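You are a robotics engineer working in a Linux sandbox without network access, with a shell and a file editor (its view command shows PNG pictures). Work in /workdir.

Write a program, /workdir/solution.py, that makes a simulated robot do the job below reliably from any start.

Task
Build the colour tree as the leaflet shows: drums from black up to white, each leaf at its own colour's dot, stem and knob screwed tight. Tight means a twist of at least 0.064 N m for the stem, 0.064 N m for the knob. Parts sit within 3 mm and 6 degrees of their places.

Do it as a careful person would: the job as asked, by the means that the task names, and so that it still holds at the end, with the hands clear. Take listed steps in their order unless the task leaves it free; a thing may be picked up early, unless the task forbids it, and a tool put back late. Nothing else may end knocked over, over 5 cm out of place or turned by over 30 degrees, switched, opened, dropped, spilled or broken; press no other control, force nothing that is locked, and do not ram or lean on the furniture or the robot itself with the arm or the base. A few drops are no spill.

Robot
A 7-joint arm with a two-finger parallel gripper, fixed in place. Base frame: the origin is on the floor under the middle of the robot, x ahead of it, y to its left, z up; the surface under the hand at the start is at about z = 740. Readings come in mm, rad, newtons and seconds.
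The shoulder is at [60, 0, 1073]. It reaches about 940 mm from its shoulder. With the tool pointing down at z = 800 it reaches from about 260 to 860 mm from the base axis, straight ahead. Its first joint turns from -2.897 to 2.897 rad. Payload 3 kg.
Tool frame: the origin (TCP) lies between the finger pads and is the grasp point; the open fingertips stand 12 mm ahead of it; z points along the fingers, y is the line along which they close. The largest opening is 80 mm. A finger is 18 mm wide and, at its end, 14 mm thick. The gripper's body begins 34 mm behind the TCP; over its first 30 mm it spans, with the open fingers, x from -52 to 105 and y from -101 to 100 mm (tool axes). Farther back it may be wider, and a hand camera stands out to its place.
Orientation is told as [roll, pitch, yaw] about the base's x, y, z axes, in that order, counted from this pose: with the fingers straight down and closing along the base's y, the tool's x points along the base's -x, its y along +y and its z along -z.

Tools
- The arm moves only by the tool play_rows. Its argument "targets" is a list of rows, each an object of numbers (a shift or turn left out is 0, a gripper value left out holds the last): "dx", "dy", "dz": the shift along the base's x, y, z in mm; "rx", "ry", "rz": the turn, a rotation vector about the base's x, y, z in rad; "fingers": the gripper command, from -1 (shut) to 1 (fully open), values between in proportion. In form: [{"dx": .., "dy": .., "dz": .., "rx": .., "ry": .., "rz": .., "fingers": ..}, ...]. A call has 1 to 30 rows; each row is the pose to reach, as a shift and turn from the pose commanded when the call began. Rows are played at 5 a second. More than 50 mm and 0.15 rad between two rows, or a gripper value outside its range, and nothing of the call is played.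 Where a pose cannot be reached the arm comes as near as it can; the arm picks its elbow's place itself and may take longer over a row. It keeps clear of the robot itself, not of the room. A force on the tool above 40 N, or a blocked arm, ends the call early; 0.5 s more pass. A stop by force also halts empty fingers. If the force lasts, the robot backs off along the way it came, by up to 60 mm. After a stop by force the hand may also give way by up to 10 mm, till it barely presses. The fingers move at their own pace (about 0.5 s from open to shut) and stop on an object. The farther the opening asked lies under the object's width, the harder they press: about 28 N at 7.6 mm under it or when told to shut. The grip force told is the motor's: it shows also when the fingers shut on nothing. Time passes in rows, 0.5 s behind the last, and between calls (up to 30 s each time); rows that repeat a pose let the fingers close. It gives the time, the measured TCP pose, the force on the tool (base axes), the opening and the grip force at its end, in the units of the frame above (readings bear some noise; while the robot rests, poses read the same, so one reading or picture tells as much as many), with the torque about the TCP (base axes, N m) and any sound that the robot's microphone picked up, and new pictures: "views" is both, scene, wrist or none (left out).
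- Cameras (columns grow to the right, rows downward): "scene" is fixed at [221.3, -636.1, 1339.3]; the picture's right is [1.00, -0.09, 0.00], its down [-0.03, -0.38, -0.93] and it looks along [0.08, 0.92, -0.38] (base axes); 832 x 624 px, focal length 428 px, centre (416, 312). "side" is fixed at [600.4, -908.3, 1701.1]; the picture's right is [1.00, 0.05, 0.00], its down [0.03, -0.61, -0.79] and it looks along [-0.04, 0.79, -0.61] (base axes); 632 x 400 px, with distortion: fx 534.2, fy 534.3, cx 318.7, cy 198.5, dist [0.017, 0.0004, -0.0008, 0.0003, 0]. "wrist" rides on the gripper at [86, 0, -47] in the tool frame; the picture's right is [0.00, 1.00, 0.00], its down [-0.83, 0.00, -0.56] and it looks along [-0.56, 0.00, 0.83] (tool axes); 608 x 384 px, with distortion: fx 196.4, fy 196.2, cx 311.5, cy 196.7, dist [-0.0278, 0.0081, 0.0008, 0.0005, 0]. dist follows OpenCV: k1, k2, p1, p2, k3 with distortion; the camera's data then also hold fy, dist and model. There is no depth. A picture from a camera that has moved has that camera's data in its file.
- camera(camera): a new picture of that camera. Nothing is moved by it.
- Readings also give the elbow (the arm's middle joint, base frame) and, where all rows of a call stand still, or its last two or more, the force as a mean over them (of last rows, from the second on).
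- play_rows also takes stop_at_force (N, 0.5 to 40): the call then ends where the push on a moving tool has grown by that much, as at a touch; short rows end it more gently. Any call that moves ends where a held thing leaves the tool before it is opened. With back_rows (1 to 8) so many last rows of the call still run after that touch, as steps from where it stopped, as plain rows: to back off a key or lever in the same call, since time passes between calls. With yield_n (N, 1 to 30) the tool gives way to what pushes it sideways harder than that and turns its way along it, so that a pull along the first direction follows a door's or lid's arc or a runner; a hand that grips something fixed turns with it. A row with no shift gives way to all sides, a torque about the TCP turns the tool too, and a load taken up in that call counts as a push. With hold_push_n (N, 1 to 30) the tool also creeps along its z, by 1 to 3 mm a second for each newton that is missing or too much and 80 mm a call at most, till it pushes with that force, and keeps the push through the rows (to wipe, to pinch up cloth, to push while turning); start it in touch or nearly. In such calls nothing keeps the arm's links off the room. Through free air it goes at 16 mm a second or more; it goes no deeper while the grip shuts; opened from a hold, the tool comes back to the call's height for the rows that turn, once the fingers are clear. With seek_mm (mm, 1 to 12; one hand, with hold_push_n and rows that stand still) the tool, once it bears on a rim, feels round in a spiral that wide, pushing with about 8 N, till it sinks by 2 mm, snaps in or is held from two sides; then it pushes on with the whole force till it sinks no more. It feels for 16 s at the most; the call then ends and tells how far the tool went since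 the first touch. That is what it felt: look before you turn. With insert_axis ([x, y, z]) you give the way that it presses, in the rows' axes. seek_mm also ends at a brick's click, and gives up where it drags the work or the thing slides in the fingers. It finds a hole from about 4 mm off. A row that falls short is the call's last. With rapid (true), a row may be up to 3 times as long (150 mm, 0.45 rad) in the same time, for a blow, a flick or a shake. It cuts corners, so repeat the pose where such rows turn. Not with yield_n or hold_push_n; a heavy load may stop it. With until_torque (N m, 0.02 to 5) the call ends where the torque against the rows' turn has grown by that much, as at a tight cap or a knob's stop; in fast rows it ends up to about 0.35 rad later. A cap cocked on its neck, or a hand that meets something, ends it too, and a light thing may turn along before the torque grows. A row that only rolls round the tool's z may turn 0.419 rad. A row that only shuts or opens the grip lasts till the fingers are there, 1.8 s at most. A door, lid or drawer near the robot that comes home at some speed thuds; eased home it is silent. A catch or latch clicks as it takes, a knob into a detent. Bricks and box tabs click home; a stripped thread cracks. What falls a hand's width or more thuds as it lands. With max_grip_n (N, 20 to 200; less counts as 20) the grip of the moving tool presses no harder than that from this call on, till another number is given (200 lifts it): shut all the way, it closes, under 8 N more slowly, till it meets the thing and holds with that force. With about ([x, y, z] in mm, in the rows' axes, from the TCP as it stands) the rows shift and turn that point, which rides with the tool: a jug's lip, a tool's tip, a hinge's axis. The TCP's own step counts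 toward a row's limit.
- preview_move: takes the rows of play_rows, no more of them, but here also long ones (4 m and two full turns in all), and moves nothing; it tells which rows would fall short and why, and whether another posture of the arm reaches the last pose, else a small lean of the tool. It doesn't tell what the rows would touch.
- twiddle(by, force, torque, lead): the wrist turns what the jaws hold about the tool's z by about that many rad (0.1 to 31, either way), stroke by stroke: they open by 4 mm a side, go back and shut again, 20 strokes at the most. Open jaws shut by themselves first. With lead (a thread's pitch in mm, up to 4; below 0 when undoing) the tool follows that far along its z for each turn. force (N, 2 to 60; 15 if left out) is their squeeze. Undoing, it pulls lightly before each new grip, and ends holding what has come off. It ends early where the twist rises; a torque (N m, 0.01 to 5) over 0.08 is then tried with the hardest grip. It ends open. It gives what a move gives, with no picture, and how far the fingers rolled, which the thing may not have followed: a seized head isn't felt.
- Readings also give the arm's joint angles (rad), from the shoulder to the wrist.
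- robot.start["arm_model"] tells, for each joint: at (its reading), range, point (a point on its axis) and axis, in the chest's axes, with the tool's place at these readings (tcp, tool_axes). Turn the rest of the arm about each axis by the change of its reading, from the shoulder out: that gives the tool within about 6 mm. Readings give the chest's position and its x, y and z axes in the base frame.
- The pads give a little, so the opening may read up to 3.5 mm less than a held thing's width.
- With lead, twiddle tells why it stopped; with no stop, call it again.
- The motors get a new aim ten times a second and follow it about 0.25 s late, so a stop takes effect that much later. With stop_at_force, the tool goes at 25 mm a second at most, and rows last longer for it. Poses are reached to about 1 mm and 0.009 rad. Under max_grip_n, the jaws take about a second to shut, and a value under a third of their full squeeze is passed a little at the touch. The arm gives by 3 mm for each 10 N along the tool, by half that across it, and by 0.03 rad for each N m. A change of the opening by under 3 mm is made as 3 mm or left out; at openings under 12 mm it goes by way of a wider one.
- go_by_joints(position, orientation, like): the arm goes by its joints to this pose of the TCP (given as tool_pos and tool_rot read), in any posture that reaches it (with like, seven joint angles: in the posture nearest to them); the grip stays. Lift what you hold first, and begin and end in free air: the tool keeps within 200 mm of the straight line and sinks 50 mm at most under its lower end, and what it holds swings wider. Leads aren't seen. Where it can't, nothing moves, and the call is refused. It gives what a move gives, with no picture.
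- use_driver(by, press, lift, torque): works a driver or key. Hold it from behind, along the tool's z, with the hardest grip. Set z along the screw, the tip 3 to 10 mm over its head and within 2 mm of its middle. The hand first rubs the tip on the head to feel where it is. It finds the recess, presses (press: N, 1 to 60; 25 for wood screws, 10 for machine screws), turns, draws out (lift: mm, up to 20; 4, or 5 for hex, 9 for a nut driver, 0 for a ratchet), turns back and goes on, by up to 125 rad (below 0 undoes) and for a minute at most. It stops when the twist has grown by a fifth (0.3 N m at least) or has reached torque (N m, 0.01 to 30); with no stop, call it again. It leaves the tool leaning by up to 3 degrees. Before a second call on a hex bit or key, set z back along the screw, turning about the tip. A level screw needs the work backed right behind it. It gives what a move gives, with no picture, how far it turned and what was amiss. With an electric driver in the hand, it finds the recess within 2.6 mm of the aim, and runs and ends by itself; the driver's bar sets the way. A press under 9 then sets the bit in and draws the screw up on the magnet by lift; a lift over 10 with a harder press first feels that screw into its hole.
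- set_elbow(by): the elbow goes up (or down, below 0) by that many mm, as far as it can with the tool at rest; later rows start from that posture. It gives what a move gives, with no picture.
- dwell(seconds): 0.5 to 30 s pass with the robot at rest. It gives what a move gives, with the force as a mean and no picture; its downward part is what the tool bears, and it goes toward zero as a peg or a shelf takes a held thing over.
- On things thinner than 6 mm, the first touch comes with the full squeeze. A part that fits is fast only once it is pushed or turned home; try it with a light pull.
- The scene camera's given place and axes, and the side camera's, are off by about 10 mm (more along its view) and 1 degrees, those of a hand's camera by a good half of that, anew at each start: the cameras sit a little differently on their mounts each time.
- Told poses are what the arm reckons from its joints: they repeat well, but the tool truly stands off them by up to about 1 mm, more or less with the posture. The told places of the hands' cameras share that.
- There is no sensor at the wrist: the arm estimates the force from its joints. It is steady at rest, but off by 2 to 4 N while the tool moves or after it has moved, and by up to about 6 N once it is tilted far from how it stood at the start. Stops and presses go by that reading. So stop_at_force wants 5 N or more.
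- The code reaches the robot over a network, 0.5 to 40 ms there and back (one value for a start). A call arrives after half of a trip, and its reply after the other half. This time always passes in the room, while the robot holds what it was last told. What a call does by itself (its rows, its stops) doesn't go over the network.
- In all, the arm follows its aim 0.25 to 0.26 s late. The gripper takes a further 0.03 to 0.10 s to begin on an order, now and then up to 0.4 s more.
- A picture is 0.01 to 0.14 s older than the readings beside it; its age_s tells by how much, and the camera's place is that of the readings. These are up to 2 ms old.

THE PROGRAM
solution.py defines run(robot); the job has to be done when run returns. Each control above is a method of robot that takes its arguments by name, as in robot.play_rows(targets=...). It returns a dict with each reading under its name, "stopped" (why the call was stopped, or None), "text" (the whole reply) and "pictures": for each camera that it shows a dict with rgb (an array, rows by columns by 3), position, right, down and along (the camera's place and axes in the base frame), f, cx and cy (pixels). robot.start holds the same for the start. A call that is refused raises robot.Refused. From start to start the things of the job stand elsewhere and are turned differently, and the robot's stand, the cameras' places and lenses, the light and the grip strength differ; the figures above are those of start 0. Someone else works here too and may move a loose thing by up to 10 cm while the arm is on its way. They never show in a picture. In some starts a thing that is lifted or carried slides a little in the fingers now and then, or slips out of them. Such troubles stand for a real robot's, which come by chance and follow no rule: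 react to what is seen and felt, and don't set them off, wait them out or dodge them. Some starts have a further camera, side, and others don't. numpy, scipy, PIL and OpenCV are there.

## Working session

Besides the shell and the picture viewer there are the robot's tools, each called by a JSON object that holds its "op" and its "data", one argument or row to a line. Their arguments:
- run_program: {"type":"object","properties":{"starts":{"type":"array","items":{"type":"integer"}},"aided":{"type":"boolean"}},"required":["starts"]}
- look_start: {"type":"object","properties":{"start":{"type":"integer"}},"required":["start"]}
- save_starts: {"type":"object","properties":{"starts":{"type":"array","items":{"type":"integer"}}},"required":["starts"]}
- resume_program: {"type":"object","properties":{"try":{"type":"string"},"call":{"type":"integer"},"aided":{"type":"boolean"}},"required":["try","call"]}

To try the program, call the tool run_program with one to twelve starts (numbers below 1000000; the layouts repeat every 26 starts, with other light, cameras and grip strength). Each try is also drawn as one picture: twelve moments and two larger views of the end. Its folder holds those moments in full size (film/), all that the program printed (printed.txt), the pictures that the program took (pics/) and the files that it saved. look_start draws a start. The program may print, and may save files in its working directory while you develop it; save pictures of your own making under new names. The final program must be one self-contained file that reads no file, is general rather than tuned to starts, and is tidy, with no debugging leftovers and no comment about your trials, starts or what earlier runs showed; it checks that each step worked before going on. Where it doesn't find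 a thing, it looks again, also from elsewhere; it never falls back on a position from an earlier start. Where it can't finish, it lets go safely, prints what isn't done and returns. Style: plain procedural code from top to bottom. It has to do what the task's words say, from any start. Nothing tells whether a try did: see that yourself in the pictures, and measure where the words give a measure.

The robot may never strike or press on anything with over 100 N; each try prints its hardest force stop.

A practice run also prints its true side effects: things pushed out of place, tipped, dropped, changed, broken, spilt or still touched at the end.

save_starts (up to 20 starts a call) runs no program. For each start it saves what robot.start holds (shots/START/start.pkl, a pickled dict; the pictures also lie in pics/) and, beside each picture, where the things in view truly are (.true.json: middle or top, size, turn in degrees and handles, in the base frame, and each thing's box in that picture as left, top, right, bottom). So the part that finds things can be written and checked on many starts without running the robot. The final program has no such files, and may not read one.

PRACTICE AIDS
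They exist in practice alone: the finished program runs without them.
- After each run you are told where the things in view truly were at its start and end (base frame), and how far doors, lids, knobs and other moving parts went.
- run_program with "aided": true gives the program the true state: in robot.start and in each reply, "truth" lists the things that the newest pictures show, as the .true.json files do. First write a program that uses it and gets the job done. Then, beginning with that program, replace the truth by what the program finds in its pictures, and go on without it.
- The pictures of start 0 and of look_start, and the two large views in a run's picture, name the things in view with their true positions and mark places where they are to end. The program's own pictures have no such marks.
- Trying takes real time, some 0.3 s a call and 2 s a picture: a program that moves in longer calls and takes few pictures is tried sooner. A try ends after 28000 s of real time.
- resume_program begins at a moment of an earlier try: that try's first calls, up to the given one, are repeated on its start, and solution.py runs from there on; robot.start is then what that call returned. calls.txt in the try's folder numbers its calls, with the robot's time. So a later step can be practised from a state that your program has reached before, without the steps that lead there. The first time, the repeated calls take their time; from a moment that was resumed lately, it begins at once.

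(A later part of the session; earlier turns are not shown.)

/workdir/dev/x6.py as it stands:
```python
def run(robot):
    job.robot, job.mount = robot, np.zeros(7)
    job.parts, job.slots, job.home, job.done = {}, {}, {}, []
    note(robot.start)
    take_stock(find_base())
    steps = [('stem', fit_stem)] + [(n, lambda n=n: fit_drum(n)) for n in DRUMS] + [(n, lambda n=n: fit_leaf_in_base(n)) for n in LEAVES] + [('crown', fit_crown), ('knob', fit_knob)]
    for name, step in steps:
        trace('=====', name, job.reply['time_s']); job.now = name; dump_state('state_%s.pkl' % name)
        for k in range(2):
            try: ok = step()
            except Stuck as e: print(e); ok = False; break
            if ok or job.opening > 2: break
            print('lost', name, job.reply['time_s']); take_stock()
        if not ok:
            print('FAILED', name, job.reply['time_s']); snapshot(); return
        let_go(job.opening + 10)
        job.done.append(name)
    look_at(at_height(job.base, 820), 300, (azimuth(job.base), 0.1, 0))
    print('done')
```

View /workdir/v/a.png

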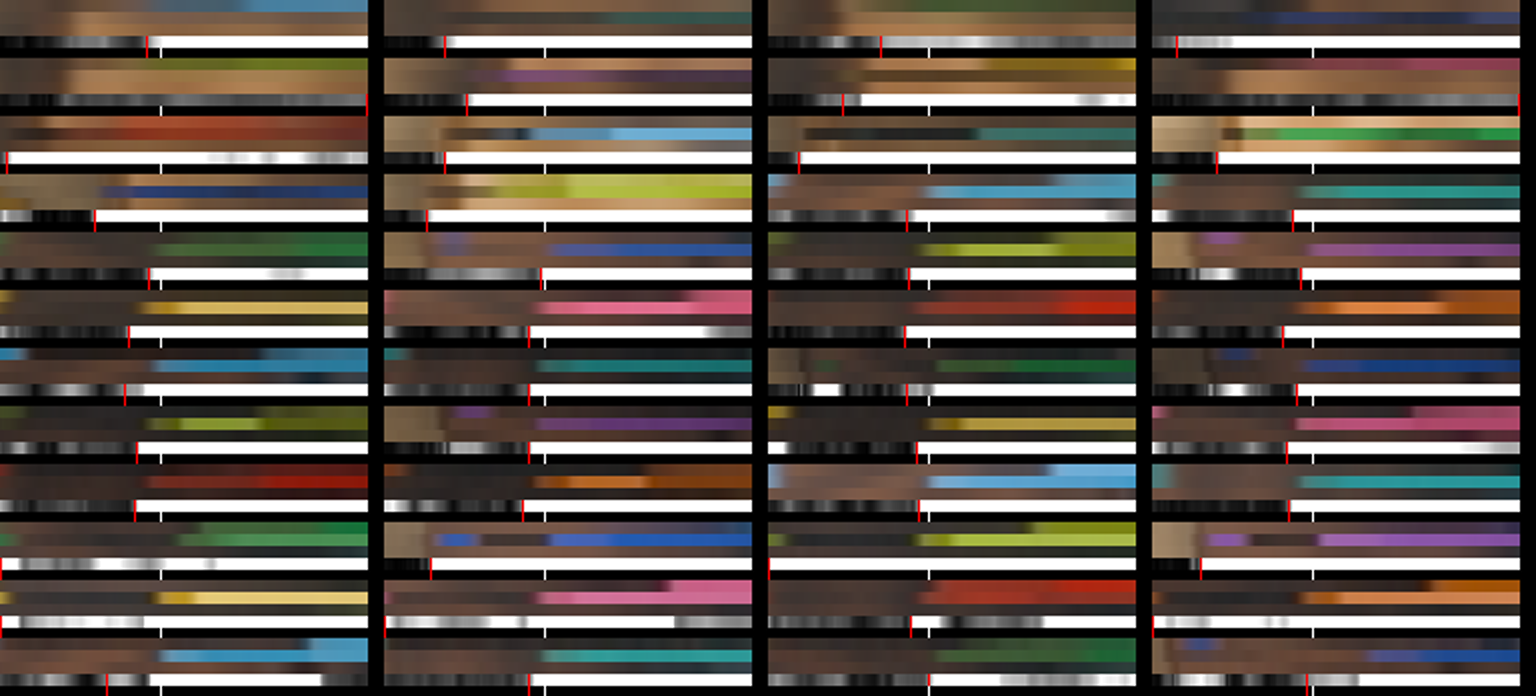

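```bash
cd /workdir && ls && wc -l src/*.py dev/dbg.py dev/x6.py && cat mk.sh sm.sh lg.sh && cat src/00_head.py src/10_geo.py src/15_move.py
```

```text
__pycache__
dev
lg.sh
mk.sh
pics
runs
shots
sm.sh
solution.py
src
start0
v
   60 src/00_head.py
  118 src/10_geo.py
  139 src/15_move.py
  101 src/20_base.py
   38 src/30_survey.py
  159 src/40_round.py
  231 src/50_leaves.py
   86 src/60_room.py
  176 src/70_rounds.py
  209 src/80_planting.py
   30 dev/dbg.py
   19 dev/x6.py
 1366 total
#!/bin/bash
# mk.sh [experiment]  : builds solution.py with the debug helpers
cd /workdir; cat src/[0-9]*.py dev/dbg.py $1 > solution.py; python3 -m py_compile solution.py
#!/bin/bash
# sm.sh NNN : short summary of a batch
for r in runs/$1_*; do echo "$r: $(tail -n 3 $r/printed.txt | tr '\n' ' ' | cut -c1-200)"; python3 - $r <<'P'
import sys,re,numpy as np
L=open(sys.argv[1]+'/log.txt').read().split('\n'); out=[]; now=''; c={}
for l in L:
    if l.startswith('====='): now=l[6:].rsplit(' ',1)[0]; c={}
    for k,lim in (('felt',1),('probe',1),('stock',0),('plan',0),('short',0),('twiddle',3)):
        if l.startswith(k) and now:
            c[k]=c.get(k,0)+1
            if c[k]>lim: out.append(f'{now}:{k}')
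    if l.startswith('slid') and abs(float(l.split()[-1]))>1.6: out.append(f'{now}:slid{float(l.split()[-1]):.1f}')
    if 'left the tool' in l: out.append(f'{now}:LOST@'+re.findall(r'\[([^\]]*)\]',l)[0])
from itertools import groupby
print('   ',', '.join(k+(f'x{n}' if (n:=len(list(g)))>1 else '') for k,g in groupby(out)))
P
done
#!/bin/bash
# lg.sh RUN PART [all] : the log of one part
if [ -z "$3" ]; then F="^play\|^view\|^lengthwise\|^candidate\|^stock\|^attitude\|^elbow"; else F="^lengthwise\|^candidate\|^stock"; fi
awk -v p="===== $2" 'index($0,"=====")==1{on=(index($0,p)==1)} on' runs/$1/log.txt | grep -v "$F" | cut -c1-210
"""Builds the colour tree: stem, five drums, ten leaves, crown disc and knob.

Everything is found with the wrist camera, which is first calibrated on the dots of the base.
Lengths are in mm and angles in rad. A hand attitude is (yaw, pitch, roll): at zero pitch and
roll the fingers point down, and the camera looks from behind them along the yaw.
"""
from types import SimpleNamespace

import cv2
import numpy as np
from scipy.ndimage import gaussian_filter1d, map_coordinates
from scipy.optimize import least_squares
from scipy.spatial.transform import Rotation

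TABLE = 740.0
BASE_TOP, BASE_RADIUS = TABLE + 24, 104.0
DOT_Z, DOT_RING, DOT_RADIUS = BASE_TOP + 0.4, 98.0, 5.25
DOTS = {  # counter-clockwise round the base, with their usual look
    'green': (25, 81, 37), 'teal': (21, 100, 101), 'light blue': (32, 113, 165),
    'dark blue': (30, 48, 107), 'purple': (85, 48, 109), 'pink': (175, 56, 100),
    'red': (144, 18, 6), 'orange': (162, 67, 6), 'yellow': (154, 123, 11), 'lime': (91, 111, 16)}
DOT_ANGLES = np.arange(10) * np.pi / 5
LEAVES = {  # in the leaflet's order, with the cells of each row from the top down
    'light blue': (3, 5, 4, 3, 2), 'teal': (3, 4, 4, 3, 2), 'green': (3, 4, 5, 3, 2),
    'dark blue': (3, 3, 4, 5, 4), 'lime': (4, 5, 3, 2, 1), 'purple': (3, 4, 4, 5, 3),
    'yellow': (5, 4, 3, 2, 1), 'pink': (4, 5, 4, 3, 2), 'red': (3, 4, 5, 4, 2),
    'orange': (3, 5, 4, 2, 1)}

CELL, ROW, FOOT_LENGTH, LEAF_HEIGHT, LEAF_HALF = 17.0, 24.0, 68.0, 133.0, 2.0
RACK_FLOOR, RACK_TOP, RACK_PITCH = TABLE + 6, TABLE + 26, 38.0
SLOT_FLOOR, SLOT_START = BASE_TOP - 14, 22.5
DRUMS = ('black drum', 'dark grey drum', 'mid grey drum', 'pale grey drum', 'white drum')
DRUM_HEIGHT = 24.0
STACK_TOP, STEM_SHOULDER, STEM_TIP = BASE_TOP + 120, BASE_TOP + 134, BASE_TOP + 145.8
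KINDS = {'stem': 'holder', **dict.fromkeys(DRUMS, 'drum'), 'crown': 'crown', 'knob': 'knob'}
SHAPES = {  # outlines of the round parts as (radius, height); the stem stands in a holder
    'drum': ((19.8, 0), (19.8, 24)), 'knob': ((13.9, 0), (15.1, 13.5), (13.4, 19), (7, 23)),
    'holder': ((25.5, 0), (25.5, 20)), 'crown': ((35.8, 0), (35.8, 3.5))}
CIRCLES = {'drum': ((19.8, 24), (6.2, 24)), 'crown': ((14, 14), (6.3, 14)), 'knob': (), 'holder': ()}  # edges on top
GRIPS = {'holder': (144, 11), 'drum': (18, 38), 'crown': (17, 27), 'knob': (16, 28)}  # height, width
LEAF_GRIP = RACK_FLOOR + 128
TWIST = 0.1
SWEEP = ((0, 3, 0), (-1.5, 3, 0.05), (-3, 3, 0.1), (-3, 2, 0.15), (-3, 0.5, 0.15), (-3, -0.5, 0.15),
         (-2, -1, 0.15), (-1, -1.2, 0.15), (0, -1.2, 0.15), (1, -1.5, 0.15), (2, -1.7, 0.15), (2, -1.7, 0.15),
         (1, -2, 0.12), (1, -2, 0.09), (1, -2, 0.06), (1, -2, 0.03), (1, -2, 0), (0, -2.5, 0), (0, -2.5, 0))

SHOULDER = np.array([60.0, 0.0, 1073.0])
CAMERA_IN_TOOL = np.array([86.0, 0.0, -47.0])
CAMERA_AXIS = np.array([-0.562, 0.0, 0.827])
UP = np.array([0.0, 0.0, 1.0])
CLEAR, HIGH = TABLE + 215, TABLE + 335  # heights that clear the tree, and also the leaflet
SPARE = 20.0

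job = SimpleNamespace()


class Stuck(Exception):
    """A step can't be finished."""


# ---------------------------------------------------------------- geometry and pictures

def wrap(angle):
    return (angle + np.pi) % (2 * np.pi) - np.pi


def heading(angle):
    """Level unit vector(s) at that angle."""
    return np.stack([np.cos(angle), np.sin(angle), np.zeros_like(angle)], -1)


def at_height(p, z):
    return np.array([p[0], p[1], z], float)


def azimuth(p):
    return np.arctan2(p[1] - SHOULDER[1], p[0] - SHOULDER[0])


def apart(p, q):
    return np.hypot(p[0] - q[0], p[1] - q[1])


def turned(rotvec):
    return Rotation.from_rotvec(rotvec).as_matrix()


def turn_between(axes, other):
    return Rotation.from_matrix(other @ axes.T).as_rotvec()


def tool_axes(attitude):
    return Rotation.from_euler('xyz', attitude[::-1]).as_matrix() @ np.diag([-1.0, 1.0, -1.0])


def attitude_of(axes):
    return Rotation.from_matrix(axes @ np.diag([-1.0, 1.0, -1.0])).as_euler('xyz')[::-1]


def view_of(reply):
    """The wrist picture of a reply, with the camera's data and the tool's pose."""
    c = reply['pictures']['wrist']
    return SimpleNamespace(
        rgb=np.asarray(c['rgb'], np.float32), place=np.array(c['position'], float),
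        axes=np.array([c['right'], c['down'], c['along']], float),
        focal=np.array([c['f'], c.get('fy', c['f'])]), centre=np.array([c['cx'], c['cy']]),
        dist=np.array(c.get('dist', np.zeros(5)), float), tcp=np.array(reply['tool_pos'], float),
        tool=tool_axes(np.array(reply['tool_rot'])[::-1]), opening=reply['opening'])


def camera_pose(view, mount=None):
    """The camera's place and axes, corrected for how it truly sits on its mount."""
    mount = job.mount if mount is None else mount
    return view.place + mount[:3] @ view.axes + mount[6] * UP, turned(mount[3:6]).T @ view.axes


def project(view, points, mount=None):
    """Pixels of points; what lies behind or far beside the camera lands outside the picture."""
    place, axes = camera_pose(view, mount)
    q = (np.asarray(points, float) - place) @ axes.T
    depth = np.maximum(q[..., 2], 1e-3)
    x, y = np.clip(q[..., 0] / depth, -3, 3), np.clip(q[..., 1] / depth, -3, 3)
    k1, k2, p1, p2, k3 = view.dist
    r = x * x + y * y
    g = 1 + r * (k1 + r * (k2 + r * k3))
    return view.centre + view.focal * np.stack([x * g + 2 * p1 * x * y + p2 * (r + 2 * x * x),
                                                y * g + p1 * (r + 2 * y * y) + 2 * p2 * x * y], -1)


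def in_sight(view, points):
    """Which points lie in the picture and are not behind the robot's own hand."""
    uv = project(view, points)
    rows, columns = view.rgb.shape[:2]
    framed = (uv[..., 0] > 2) & (uv[..., 0] < columns - 3) & (uv[..., 1] > 2) & (uv[..., 1] < rows - 45)
    eye = (camera_pose(view)[0] - view.tcp) @ view.tool
    ray = (np.asarray(points, float) - view.tcp) @ view.tool - eye
    for x in (-12.0, 0.0, 12.0):
        t = (x - eye[0]) / np.minimum(ray[..., 0], -1e-6)
        side = np.abs(eye[1] + t * ray[..., 1]) - view.opening / 2
        z = eye[2] + t * ray[..., 2]
        framed &= ~((t < 1) & (z < 15) & (side > -3) & (side < 19 + np.clip(8 - z, 0, 40)))
    return framed


def sample(image, uv):
    """Picture values at an array of pixels."""
    flat = np.asarray(uv, np.float32).reshape(-1, 2)
    padded = np.concatenate([flat, np.zeros((-len(flat) % 512, 2), np.float32)]).reshape(-1, 512, 2)
    values = cv2.remap(image, padded[..., 0], padded[..., 1], cv2.INTER_LINEAR, borderMode=cv2.BORDER_REPLICATE)
    return values.reshape(-1, *image.shape[2:])[:len(flat)].reshape(np.shape(uv)[:-1] + image.shape[2:])


def colours_at(view, points):
    return sample(view.rgb, project(view, points))


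def level_grid(middle, half, step):
    """A square of points on the level plane through middle; columns run along x, rows along y."""
    ticks = np.arange(-half, half + step / 2, step)
    x, y = np.meshgrid(ticks, ticks)
    return np.asarray(middle, float) + np.stack([x, y, np.zeros_like(x)], -1)


def blurred(image, sigma):
    return cv2.GaussianBlur(np.asarray(image, np.float32), (0, 0), sigma)


def shifted(image, dx, dy):
    """The image as read dx columns and dy rows further on."""
    return cv2.warpAffine(image, np.array([[1.0, 0, -dx], [0, 1.0, -dy]]), image.shape[1::-1])


def tint(rgb):
    """Colour without its brightness."""
    rgb = np.asarray(rgb, np.float32) + 6
    return rgb / np.linalg.norm(rgb, axis=-1, keepdims=True)


# ---------------------------------------------------------------- moving

def note(reply, aim=None):
    """Keeps the newest readings, and the pose last commanded: aim, or else the one read."""
    job.reply, job.opening = reply, reply['opening']
    job.tcp = np.array(reply['tool_pos'], float)
    job.tool = tool_axes(np.array(reply['tool_rot'])[::-1])
    job.attitude = attitude_of(job.tool)
    around = azimuth(job.tcp) - reply['joint angles'][6]
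    job.attitude[0] = around + wrap(job.attitude[0] - around)
    job.aim = aim or (job.tcp, job.tool)
    return reply['stopped']


def within_wrist_range(attitude, p):
    """The same attitude, its yaw counted so that the wrist can take it at p."""
    middle = azimuth(p) + np.pi / 4
    return np.array([middle + wrap(attitude[0] - middle), attitude[1], attitude[2]])


def spare_reach(p, attitude):
    """How many mm the arm has left before it is stretched out, at that pose."""
    along = tool_axes(np.asarray(attitude, float))[:, 2]
    to_wrist = np.asarray(p) - 207 * along - SHOULDER
    lengthwise = to_wrist @ along
    crosswise = np.linalg.norm(to_wrist - lengthwise * along)
    return 717 - np.hypot(lengthwise, crosswise - 88)


def finger_command(opening):
    return float(np.clip(opening / 40 - 1, -1, 1))


def play(poses, opening=None, picture=False, **options):
    """Plays a list of (position, tool axes); tells why it was stopped, if it was."""
    for first in range(0, len(poses), 30):
        part, rows = poses[first:first + 30], []
        for p, axes in part:
            values = np.r_[p - job.aim[0], turn_between(job.aim[1], axes)]
            rows.append(dict(zip(('dx', 'dy', 'dz', 'rx', 'ry', 'rz'), map(float, values))))
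            if opening is not None:
                rows[-1]['fingers'] = finger_command(opening)
        if picture and first + 30 >= len(poses):
            options['views'] = 'wrist'
        stopped = note(job.robot.play_rows(targets=rows, **options))
        trace('play', job.tcp, job.attitude, 'err', job.tcp - p, 'F', job.reply['ft_force'], job.opening, (stopped or '')[:60], 't', job.reply['time_s'], 'q3', job.reply['joint angles'][2])
        error, twist = job.tcp - p, turn_between(axes, job.tool)
        if stopped or np.linalg.norm(error) > 5 or np.linalg.norm(twist) > 0.04:
            return stopped or 'short'
        trust = 0.0 if 'stop_at_force' in options else 0.4
        job.aim = (p + trust * error, turned(trust * twist) @ axes)
    return None


def path(p, attitude, step, swing):
    """Poses in even steps from the tool's pose to another; shorter ones with the arm stretched."""
    shift, turn = np.asarray(p, float) - job.tcp, np.asarray(attitude, float) - job.attitude
    count = max(1, np.ceil(np.linalg.norm(shift) / step), np.ceil(np.linalg.norm(turn) / swing))
    poses, t = [], 0.0
    while t < 1 - 1e-6:
        spare = spare_reach(job.tcp + shift * t, job.attitude + turn * t)
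        t = min(1.0, t + np.clip(spare / 60, min(1.0, 8 / step), 1) / count)
        poses.append((job.tcp + shift * t, tool_axes(job.attitude + turn * t)))
    return poses


def move(p, attitude=None, step=45.0, swing=0.13, rest=0, **options):
    """Goes straight to a pose and rests there for so many rows; tells why it was stopped, if it was."""
    attitude = job.attitude if attitude is None else np.asarray(attitude, float)
    for _ in range(4):
        poses = path(p, attitude, step, swing)
        stopped = play(poses + poses[-1:] * rest, **options)
        if stopped != 'short':
            break
        trace('short', [l for l in job.reply['text'].split('\n') if 'reach' in l or 'joint a' in l])
        step, swing = step / 2, swing / 2
    return stopped


def go(pose, **options):
    return move(pose[0], within_wrist_range(attitude_of(pose[1]), pose[0]), **options)


def raise_elbow():
    """Brings an elbow that has wandered sideways back over the hand, which stays where it is."""
    joints = job.reply['joint angles']
    if abs(joints[2]) > 0.3 and -3.6 < azimuth(job.tcp) - job.attitude[0] < 2.03:
        if abs(joints[1] * joints[2]) > 0.2:
            move(job.tcp + 50 * abs(joints[1] * joints[2]) * UP)
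        toward = azimuth(job.tcp)
        like = [toward, joints[1], 0.0, joints[3], 0.0, joints[5], toward - job.attitude[0]]
        try:
            note(job.robot.go_by_joints(position=job.tcp.tolist(), orientation=job.reply['tool_rot'], like=like))
        except job.robot.Refused:
            note(job.robot.set_elbow(by=100))
        trace('elbow', np.array(joints), np.array(job.reply['joint angles']), job.tcp, job.attitude, job.reply['time_s'])


def travel(p, attitude, clear=HIGH, **options):
    """Goes to a pose by way of the height clear, where nothing stands in the way."""
    attitude = within_wrist_range(attitude, p)
    stopped = job.tcp[2] < clear - 5 and move(at_height(job.tcp, clear))
    stopped = stopped or move(at_height(p, max(p[2], clear)), attitude)
    raise_elbow()
    return stopped or move(p, attitude, rest=2, **options)


def set_fingers(opening):
    note(job.robot.play_rows(targets=[{'fingers': finger_command(opening)}] * 2), job.aim)
    return job.opening


def snapshot():
    """A picture from where the hand is now."""
    if 'wrist' not in (job.reply.get('pictures') or {}):
        note(job.robot.play_rows(targets=[{}], views='wrist'), job.aim)
    view = view_of(job.reply)
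    keep(view)
    return view


def look_from(p, attitude, **options):
    travel(p, attitude, picture=True, **options)
    return snapshot()


def look_at(target, distance, attitude, **options):
    """A picture from that distance, with the target a little before the picture's middle."""
    axes = tool_axes(np.asarray(attitude, float))
    aim = turned([0, 0.2, 0]) @ CAMERA_AXIS
    return look_from(target - axes @ (CAMERA_IN_TOOL + aim * distance), attitude, **options)


def look_round(angle, radius, pitch=0.2):
    """A picture from high up, looking outward from the robot at that azimuth."""
    p = at_height(SHOULDER + radius * heading(angle), HIGH)
    return look_from(p, (angle, pitch, 0), opening=80)
```

```bash
cd /workdir && cat src/20_base.py src/30_survey.py src/40_round.py
```

```text
# ---------------------------------------------------------------- the base and the camera's mount

def dot_places(base):
    """Middles of the ten dots of a base at (x, y, angle of the first dot)."""
    return at_height(base, DOT_Z) + DOT_RING * heading(base[2] + DOT_ANGLES)


def search_base(view, middle, half):
    """The best match for a ring of ten dots with a dark slot leading to each: (score, base)."""
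    step = 2.0
    grid = level_grid(at_height(middle, DOT_Z), half, step)
    seen = cv2.erode(in_sight(view, grid).astype(np.uint8), np.ones((5, 5)))
    image = np.log(colours_at(view, grid) + 12)
    dots = np.minimum(np.linalg.norm(blurred(image, 1.2) - blurred(image, 3.5), axis=2), 0.25) * seen
    grey = image.mean(2)
    slots = np.clip(blurred(grey, 3) - blurred(grey, 0.7), -0.15, 0.15) * seen
    slots = blurred(slots, 0.7)
    best = (-np.inf, None)
    for angle in np.arange(18) * np.pi / 90:
        score = np.zeros_like(dots)
        for way in angle + DOT_ANGLES:
            on, off = heading(way)[:2] / step, heading(way + np.pi / 10)[:2] / step
            score += shifted(dots, *on * DOT_RING) - shifted(dots, *off * 85)
            for radius in (45, 62, 79):
                score += 0.5 * (shifted(slots, *on * radius) - shifted(slots, *off * radius))
        peak = np.unravel_index(score.argmax(), score.shape)
        if score[peak] > best[0]:
            best = (score[peak], np.array([*grid[peak][:2], angle]))
    score, base = best
    found, usual = tint(colours_at(view, dot_places(base))), tint(list(DOTS.values()))
    match = [np.sum(np.roll(found, -k, 0) * usual) for k in range(10)]
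    base[2] += DOT_ANGLES[np.argmax(match)]
    return score * (max(match) > 9.3), base


def locate_dot(view, guess):
    """The middle of the dot near guess, or None if no whole dot is seen there."""
    step = 0.4
    offsets = level_grid(np.zeros(3), 9.2, step)
    radius = np.linalg.norm(offsets, axis=2)
    middle = np.array(guess, float)
    for turn in range(6):
        if not in_sight(view, middle + offsets[::23, ::23] * 0.7).all():
            return None
        image = colours_at(view, middle + offsets)
        inner = np.median(image[radius < 3], 0)
        outer = np.median(image[(radius > 6.5) & (radius < 8)], 0)
        contrast = np.linalg.norm(inner - outer) + 1e-3
        weight = np.clip((0.65 - np.linalg.norm(image - inner, axis=2) / contrast) / 0.3, 0, 1)
        weight = weight * (radius < (9 if turn < 2 else 6.8)) + 1e-9
        middle = middle + np.tensordot(weight, offsets) / weight.sum()
    size = np.sqrt(weight.sum() / np.pi) * step
    return middle if contrast > 18 and abs(size - DOT_RADIUS) < 0.8 else None


def dots_in(view, base):
    """Numbers and places of the dots that a view shows near where they are expected."""
    found = [(k, locate_dot(view, p)) for k, p in enumerate(dot_places(base))]
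    found = [(k, p) for k, p in found if p is not None]
    return np.array([k for k, _ in found], int), np.array([p for _, p in found]).reshape(-1, 3)


def calibrate(views, base):
    """Finds how the camera sits on its mount, and the base, from the dots in several views."""
    sightings = []
    for view in views:
        score, rough = search_base(view, base, 135)
        if score > 1.2:
            numbers, places = dots_in(view, rough)
            sightings.append((view, numbers, project(view, places)))
    if sum(len(numbers) >= 5 for _, numbers, _ in sightings) < 4:
        return None

    def misfit(x):
        errors = [(project(view, dot_places(x[:3])[numbers], x[3:]) - uv).ravel() for view, numbers, uv in sightings]
        return np.concatenate(errors + [x[3:] * [0.02, 0.02, 0.02, 10, 10, 10, 0.4]])

    fit = least_squares(misfit, np.r_[base, np.zeros(7)], loss='soft_l1', f_scale=0.3, x_scale='jac')
    spread = np.median(np.abs(fit.fun))
    trace('calibration', fit.x, spread, [len(n) for _, n, _ in sightings])
    if spread > 0.4:
        return None
    job.mount = fit.x[3:]
    return fit.x[:3]


def update_base(view):
    """Corrects the base's pose from the dots in a view; tells whether enough of them agreed."""
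    numbers, places = dots_in(view, job.base)
    if len(numbers) < 3:
        return False
    fit = least_squares(lambda base: (dot_places(base)[numbers] - places)[:, :2].ravel(), job.base,
                        loss='cauchy', f_scale=0.25, x_scale=[1, 1, 0.01])
    agreeing = np.linalg.norm(fit.fun.reshape(-1, 2), axis=1) < 0.9
    trace('base', fit.x, fit.x - job.base, len(numbers), agreeing.sum(), np.abs(fit.fun).mean())
    if agreeing.sum() < 3:
        return False
    job.base = fit.x
    return True


# ---------------------------------------------------------------- getting to know the table

def learn_colours(views):
    """Takes the table's colour from round the base, and each leaf's hue from its dot."""
    ring = at_height(job.base, TABLE) + 135 * heading(np.arange(90) * np.pi / 45)
    job.table_colour = np.median(np.concatenate([colours_at(v, ring)[in_sight(v, ring)] for v in views]), 0)
    dots = np.median([colours_at(view, dot_places(job.base)) for view in views], 0)
    job.hues = dict(zip(DOTS, hue_and_saturation(dots)[0]))


def find_base():
    """Looks round till the base is seen, then calibrates the camera on it."""
    here = azimuth(job.tcp)
    for angle in (0.45, here, -0.2, 1.1, -0.85, 1.7, -1.5):
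        view = look_round(angle, 500)
        score, base = search_base(view, SHOULDER + 560 * heading(angle), 480)
        if score < 2:
            continue
        middle, toward = at_height(base, DOT_Z), azimuth(base)
        views = [look_at(middle, distance, (toward + yaw, pitch, 0), clear=TABLE + 220)
                 for distance, yaw, pitch in ((290, -1.5, 0.35), (280, -0.5, -0.05), (270, 0.4, 0.3),
                                              (380, 1.3, 0.15), (260, 2.6, 0.45))]
        base = calibrate(views + [view], base)
        if base is not None:
            job.base = base
            learn_colours(views)
            return views + [view]
    raise Stuck('the base was not found')


def survey():
    """Pictures of the whole table from an inner and an outer arc."""
    toward = azimuth(job.base)
    stations = ((0, 440), (0.5, 440), (0.95, 520), (0.62, 690), (0.3, 690), (-0.3, 690), (-0.62, 690),
                (-0.9, 560), (-0.5, 440))
    return [look_round(toward + turn, radius, 0.12) for turn, radius in stations]


# ---------------------------------------------------------------- round parts

def outline(view, foot, rings, ways):
    """Points of the outline of an upright round part, for level directions ways."""
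    eye = camera_pose(view)[0]
    radius, height = np.array(rings, float).T
    scale = 1 / np.maximum(eye[2] - foot[2] - height, 1)
    ring = ((((foot - eye) @ ways.T)[:, None] + radius) * scale).argmax(1)
    return foot + ways * radius[ring, None] + UP * height[ring, None]


def edge_strength(view, points, ways, ticks):
    """How sharply the colour changes at each tick along a line through each point, from 0 to 1."""
    lines = colours_at(view, points[:, None] + ticks[:, None] * ways[:, None])
    pixel = np.linalg.norm(points.mean(0) - view.place) / view.focal[0] / (ticks[1] - ticks[0])
    slope = np.linalg.norm(gaussian_filter1d(lines, 0.5 * pixel, axis=1, order=1), axis=2) * pixel
    return slope / (slope + 0.3 * job.table_colour.mean())


def best_shift(strength, ticks, ways, reach):
    """The level shift that lays an outline on the strongest edges, and their mean strength."""
    shift, rows = np.zeros(3), np.arange(len(ways))
    for half, step in ((reach, 0.8), (0.8, 0.1)):
        shifts = level_grid(shift, half, step).reshape(-1, 3)
        columns = (shifts @ ways.T - ticks[0]) / (ticks[1] - ticks[0])
        score = map_coordinates(strength, [np.broadcast_to(rows, columns.shape), columns], order=1).mean(1)
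        shift = shifts[score.argmax()]
    return shift, score.max()


def fit_round(views, foot, kind, reach):
    """Where a round part of that kind stands near foot, and how well its outline stands out."""
    ring = heading(np.arange(40) * np.pi / 20)
    ticks = np.arange(-1.5 * reach - 6, 1.5 * reach + 6, 0.25)
    circles = [foot + radius * ring + height * UP for radius, height in CIRCLES[kind] if radius > reach]
    strength, ways, rim = [], [], []
    for view in views:
        for k, points in enumerate([outline(view, foot, SHAPES[kind], ring)] + circles):
            seen = in_sight(view, points)
            if seen.sum() >= 16:
                strength.append(edge_strength(view, points[seen], ring[seen], ticks))
                ways.append(ring[seen])
                rim += [k == 0] * seen.sum()
    if not any(rim):
        return foot, 0.0
    strength, ways = np.concatenate(strength), np.concatenate(ways)
    shift = best_shift(strength, ticks, ways, reach)[0]
    rows, columns = np.arange(len(ways)), (ways @ shift - ticks[0]) / 0.25
    on, outside = (map_coordinates(strength, [rows, columns + out], order=1) for out in (0, 20))
    return foot + shift, max((on - outside)[rim].mean(), (on - outside).mean())


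def unlike_table(view):
    """For each pixel, from 0 to 1, how little it looks like the bare table."""
    ratio = np.log((blurred(view.rgb, 0.7) + 4) / (job.table_colour + 4))
    light = ratio.mean(2)
    hue = np.linalg.norm(ratio - light[..., None], axis=2)
    return np.clip(np.maximum(hue / 0.3, (-light - 0.5) / 0.6), 0, 1).astype(np.float32)


def covered(views, grid):
    """How surely something lies on the table at each point, going by the steepest views of it."""
    total, weights = 1e-6, 1e-6
    for view in views:
        ray = view.place - grid
        steepness = (ray[..., 2] / np.linalg.norm(ray, axis=-1)) ** 8 * in_sight(view, grid)
        unlike = sample(unlike_table(view), project(view, grid))
        weight = steepness * (1.15 - unlike)
        total, weights = total + weight * unlike, weights + weight
    return (total / weights).astype(np.float32)


def blobs(views, middle, half):
    """Places where something small stands on the table."""
    grid = level_grid(at_height(middle, TABLE + 14), half, 2.0)
    taken = covered(views, grid)
    stands_out = np.zeros_like(taken)
    for radius in (11, 17, 30):
        around = [shifted(1 - taken, *way[:2] * (radius + 14) / 2) for way in heading(np.arange(16) * np.pi / 8)]
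        clear = np.sort(around, 0)[3:9].mean(0)
        stands_out = np.maximum(stands_out, blurred(taken, radius / 4) + clear - 1)
    stands_out = blurred(stands_out, 2)
    peaks = (stands_out == cv2.dilate(stands_out, np.ones((15, 15)))) & (stands_out > 0.2)
    order = np.argsort(-stands_out[peaks])[:24]
    return [(at_height(p, TABLE), strength) for p, strength in zip(grid[peaks][order], stands_out[peaks][order])]


def shade(views, foot, inner, outer, height):
    """The colour of a level ring of a part, as a share of the table's colour beside it."""
    ways = heading(np.arange(24) * np.pi / 12)
    ring = np.concatenate([foot + UP * height + ways * radius for radius in (inner, outer)])
    beside = np.concatenate([foot + ways * radius for radius in (52, 66)])
    shares = []
    for view in views:
        steep = (view.place[2] - foot[2]) > 0.9 * apart(view.place, foot)
        if steep and in_sight(view, ring).all():
            around = colours_at(view, beside)
            bare = np.argsort(np.linalg.norm(tint(around) - tint(job.table_colour), axis=1))[:24]
            shares.append(np.median(colours_at(view, ring), 0) / (np.percentile(around[bare], 65, axis=0) + 1))
    return np.median(shares, 0) if shares else np.zeros(3)


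def colour_fits(kind, share):
    """Whether that shade suits the kind: the crown is of brass, the others are grey or black."""
    blueness = share[2] / (share[0] + 1e-3)
    return {'crown': 0 < blueness < 1.05, 'knob': blueness > 1.2 and share[1] < 0.6,
            'drum': blueness > 1.25, 'holder': blueness > 1.25 and share[1] > 0.6}[kind]


def find_round_parts(views, names):
    """Where the named round parts stand. Drums are told apart by their order from dark to light."""
    candidates = []
    for spot, strength in blobs(views, job.base, 700):
        near = [view for view in views if apart(view.place, spot) < 480]
        for kind, rings in SHAPES.items():
            foot, score = fit_round(near, fit_round(near, spot, kind, 10.0)[0], kind, 2.0)
            radius, height = max(rings)
            share = shade(near, foot, 0.55 * radius, 0.8 * radius, height)
            if score > 0.1 and colour_fits(kind, share) and apart(foot, job.base) > BASE_RADIUS + radius - 3:
                candidates.append((score * (0.5 + strength), kind, foot, share[1]))
    found, taken = {kind: [] for kind in SHAPES}, []
    for score, kind, foot, light in sorted(candidates, key=lambda candidate: -candidate[0]):
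        if score > 0.15 and all(apart(foot, other) > 28 for other in taken):
            trace('candidate', kind, score, foot, light)
            found[kind].append((light, foot))
            taken.append(foot)
    parts = {}
    for kind in SHAPES:
        wanted = [name for name in names if KINDS[name] == kind]
        if len(found[kind]) >= len(wanted):
            by_light = sorted(found[kind][:len(wanted)], key=lambda part: part[0])
            parts.update({name: foot for name, (_, foot) in zip(wanted, by_light)})
    return parts


def large_things(views):
    """Points round the foot of whatever is large and not bare table, such as the leaflet."""
    grid = level_grid(at_height(job.base, TABLE), 500, 4.0)
    solid = (blurred(covered(views, grid), 2) > 0.7).astype(np.uint8)
    solid = cv2.morphologyEx(solid, cv2.MORPH_CLOSE, np.ones((5, 5)))
    solid = cv2.morphologyEx(solid, cv2.MORPH_OPEN, cv2.getStructuringElement(cv2.MORPH_ELLIPSE, (7, 7)))
    _, labels, sizes, _ = cv2.connectedComponentsWithStats(solid)
    solid *= sizes[labels, cv2.CC_STAT_AREA] > 2000
    return grid[solid > cv2.erode(solid, np.ones((3, 3)))][::2]


def fit_stem_end(view, end):
    """Where the lower end of the held stem is, near end, from the half of its outline that shows."""
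    back = np.arctan2(view.tool[1, 0], view.tool[0, 0])
    rim, sides = np.radians(np.arange(-90, 91, 15)), np.radians([-90, 90] * 4)
    ways = heading(back + np.r_[rim, sides, rim[4:9]])
    rings = [(5.5, 12)] * len(rim) + [(5.5, 17 + 5 * (k // 2)) for k in range(8)] + [(3, 0)] * 5
    radius, height = np.array(rings).T
    ticks = np.arange(-22, 22, 0.25)
    strength = edge_strength(view, end + ways * radius[:, None] + UP * height[:, None], ways, ticks)
    shift, score = best_shift(strength, ticks, ways, 10.0)
    return end + shift, score
```

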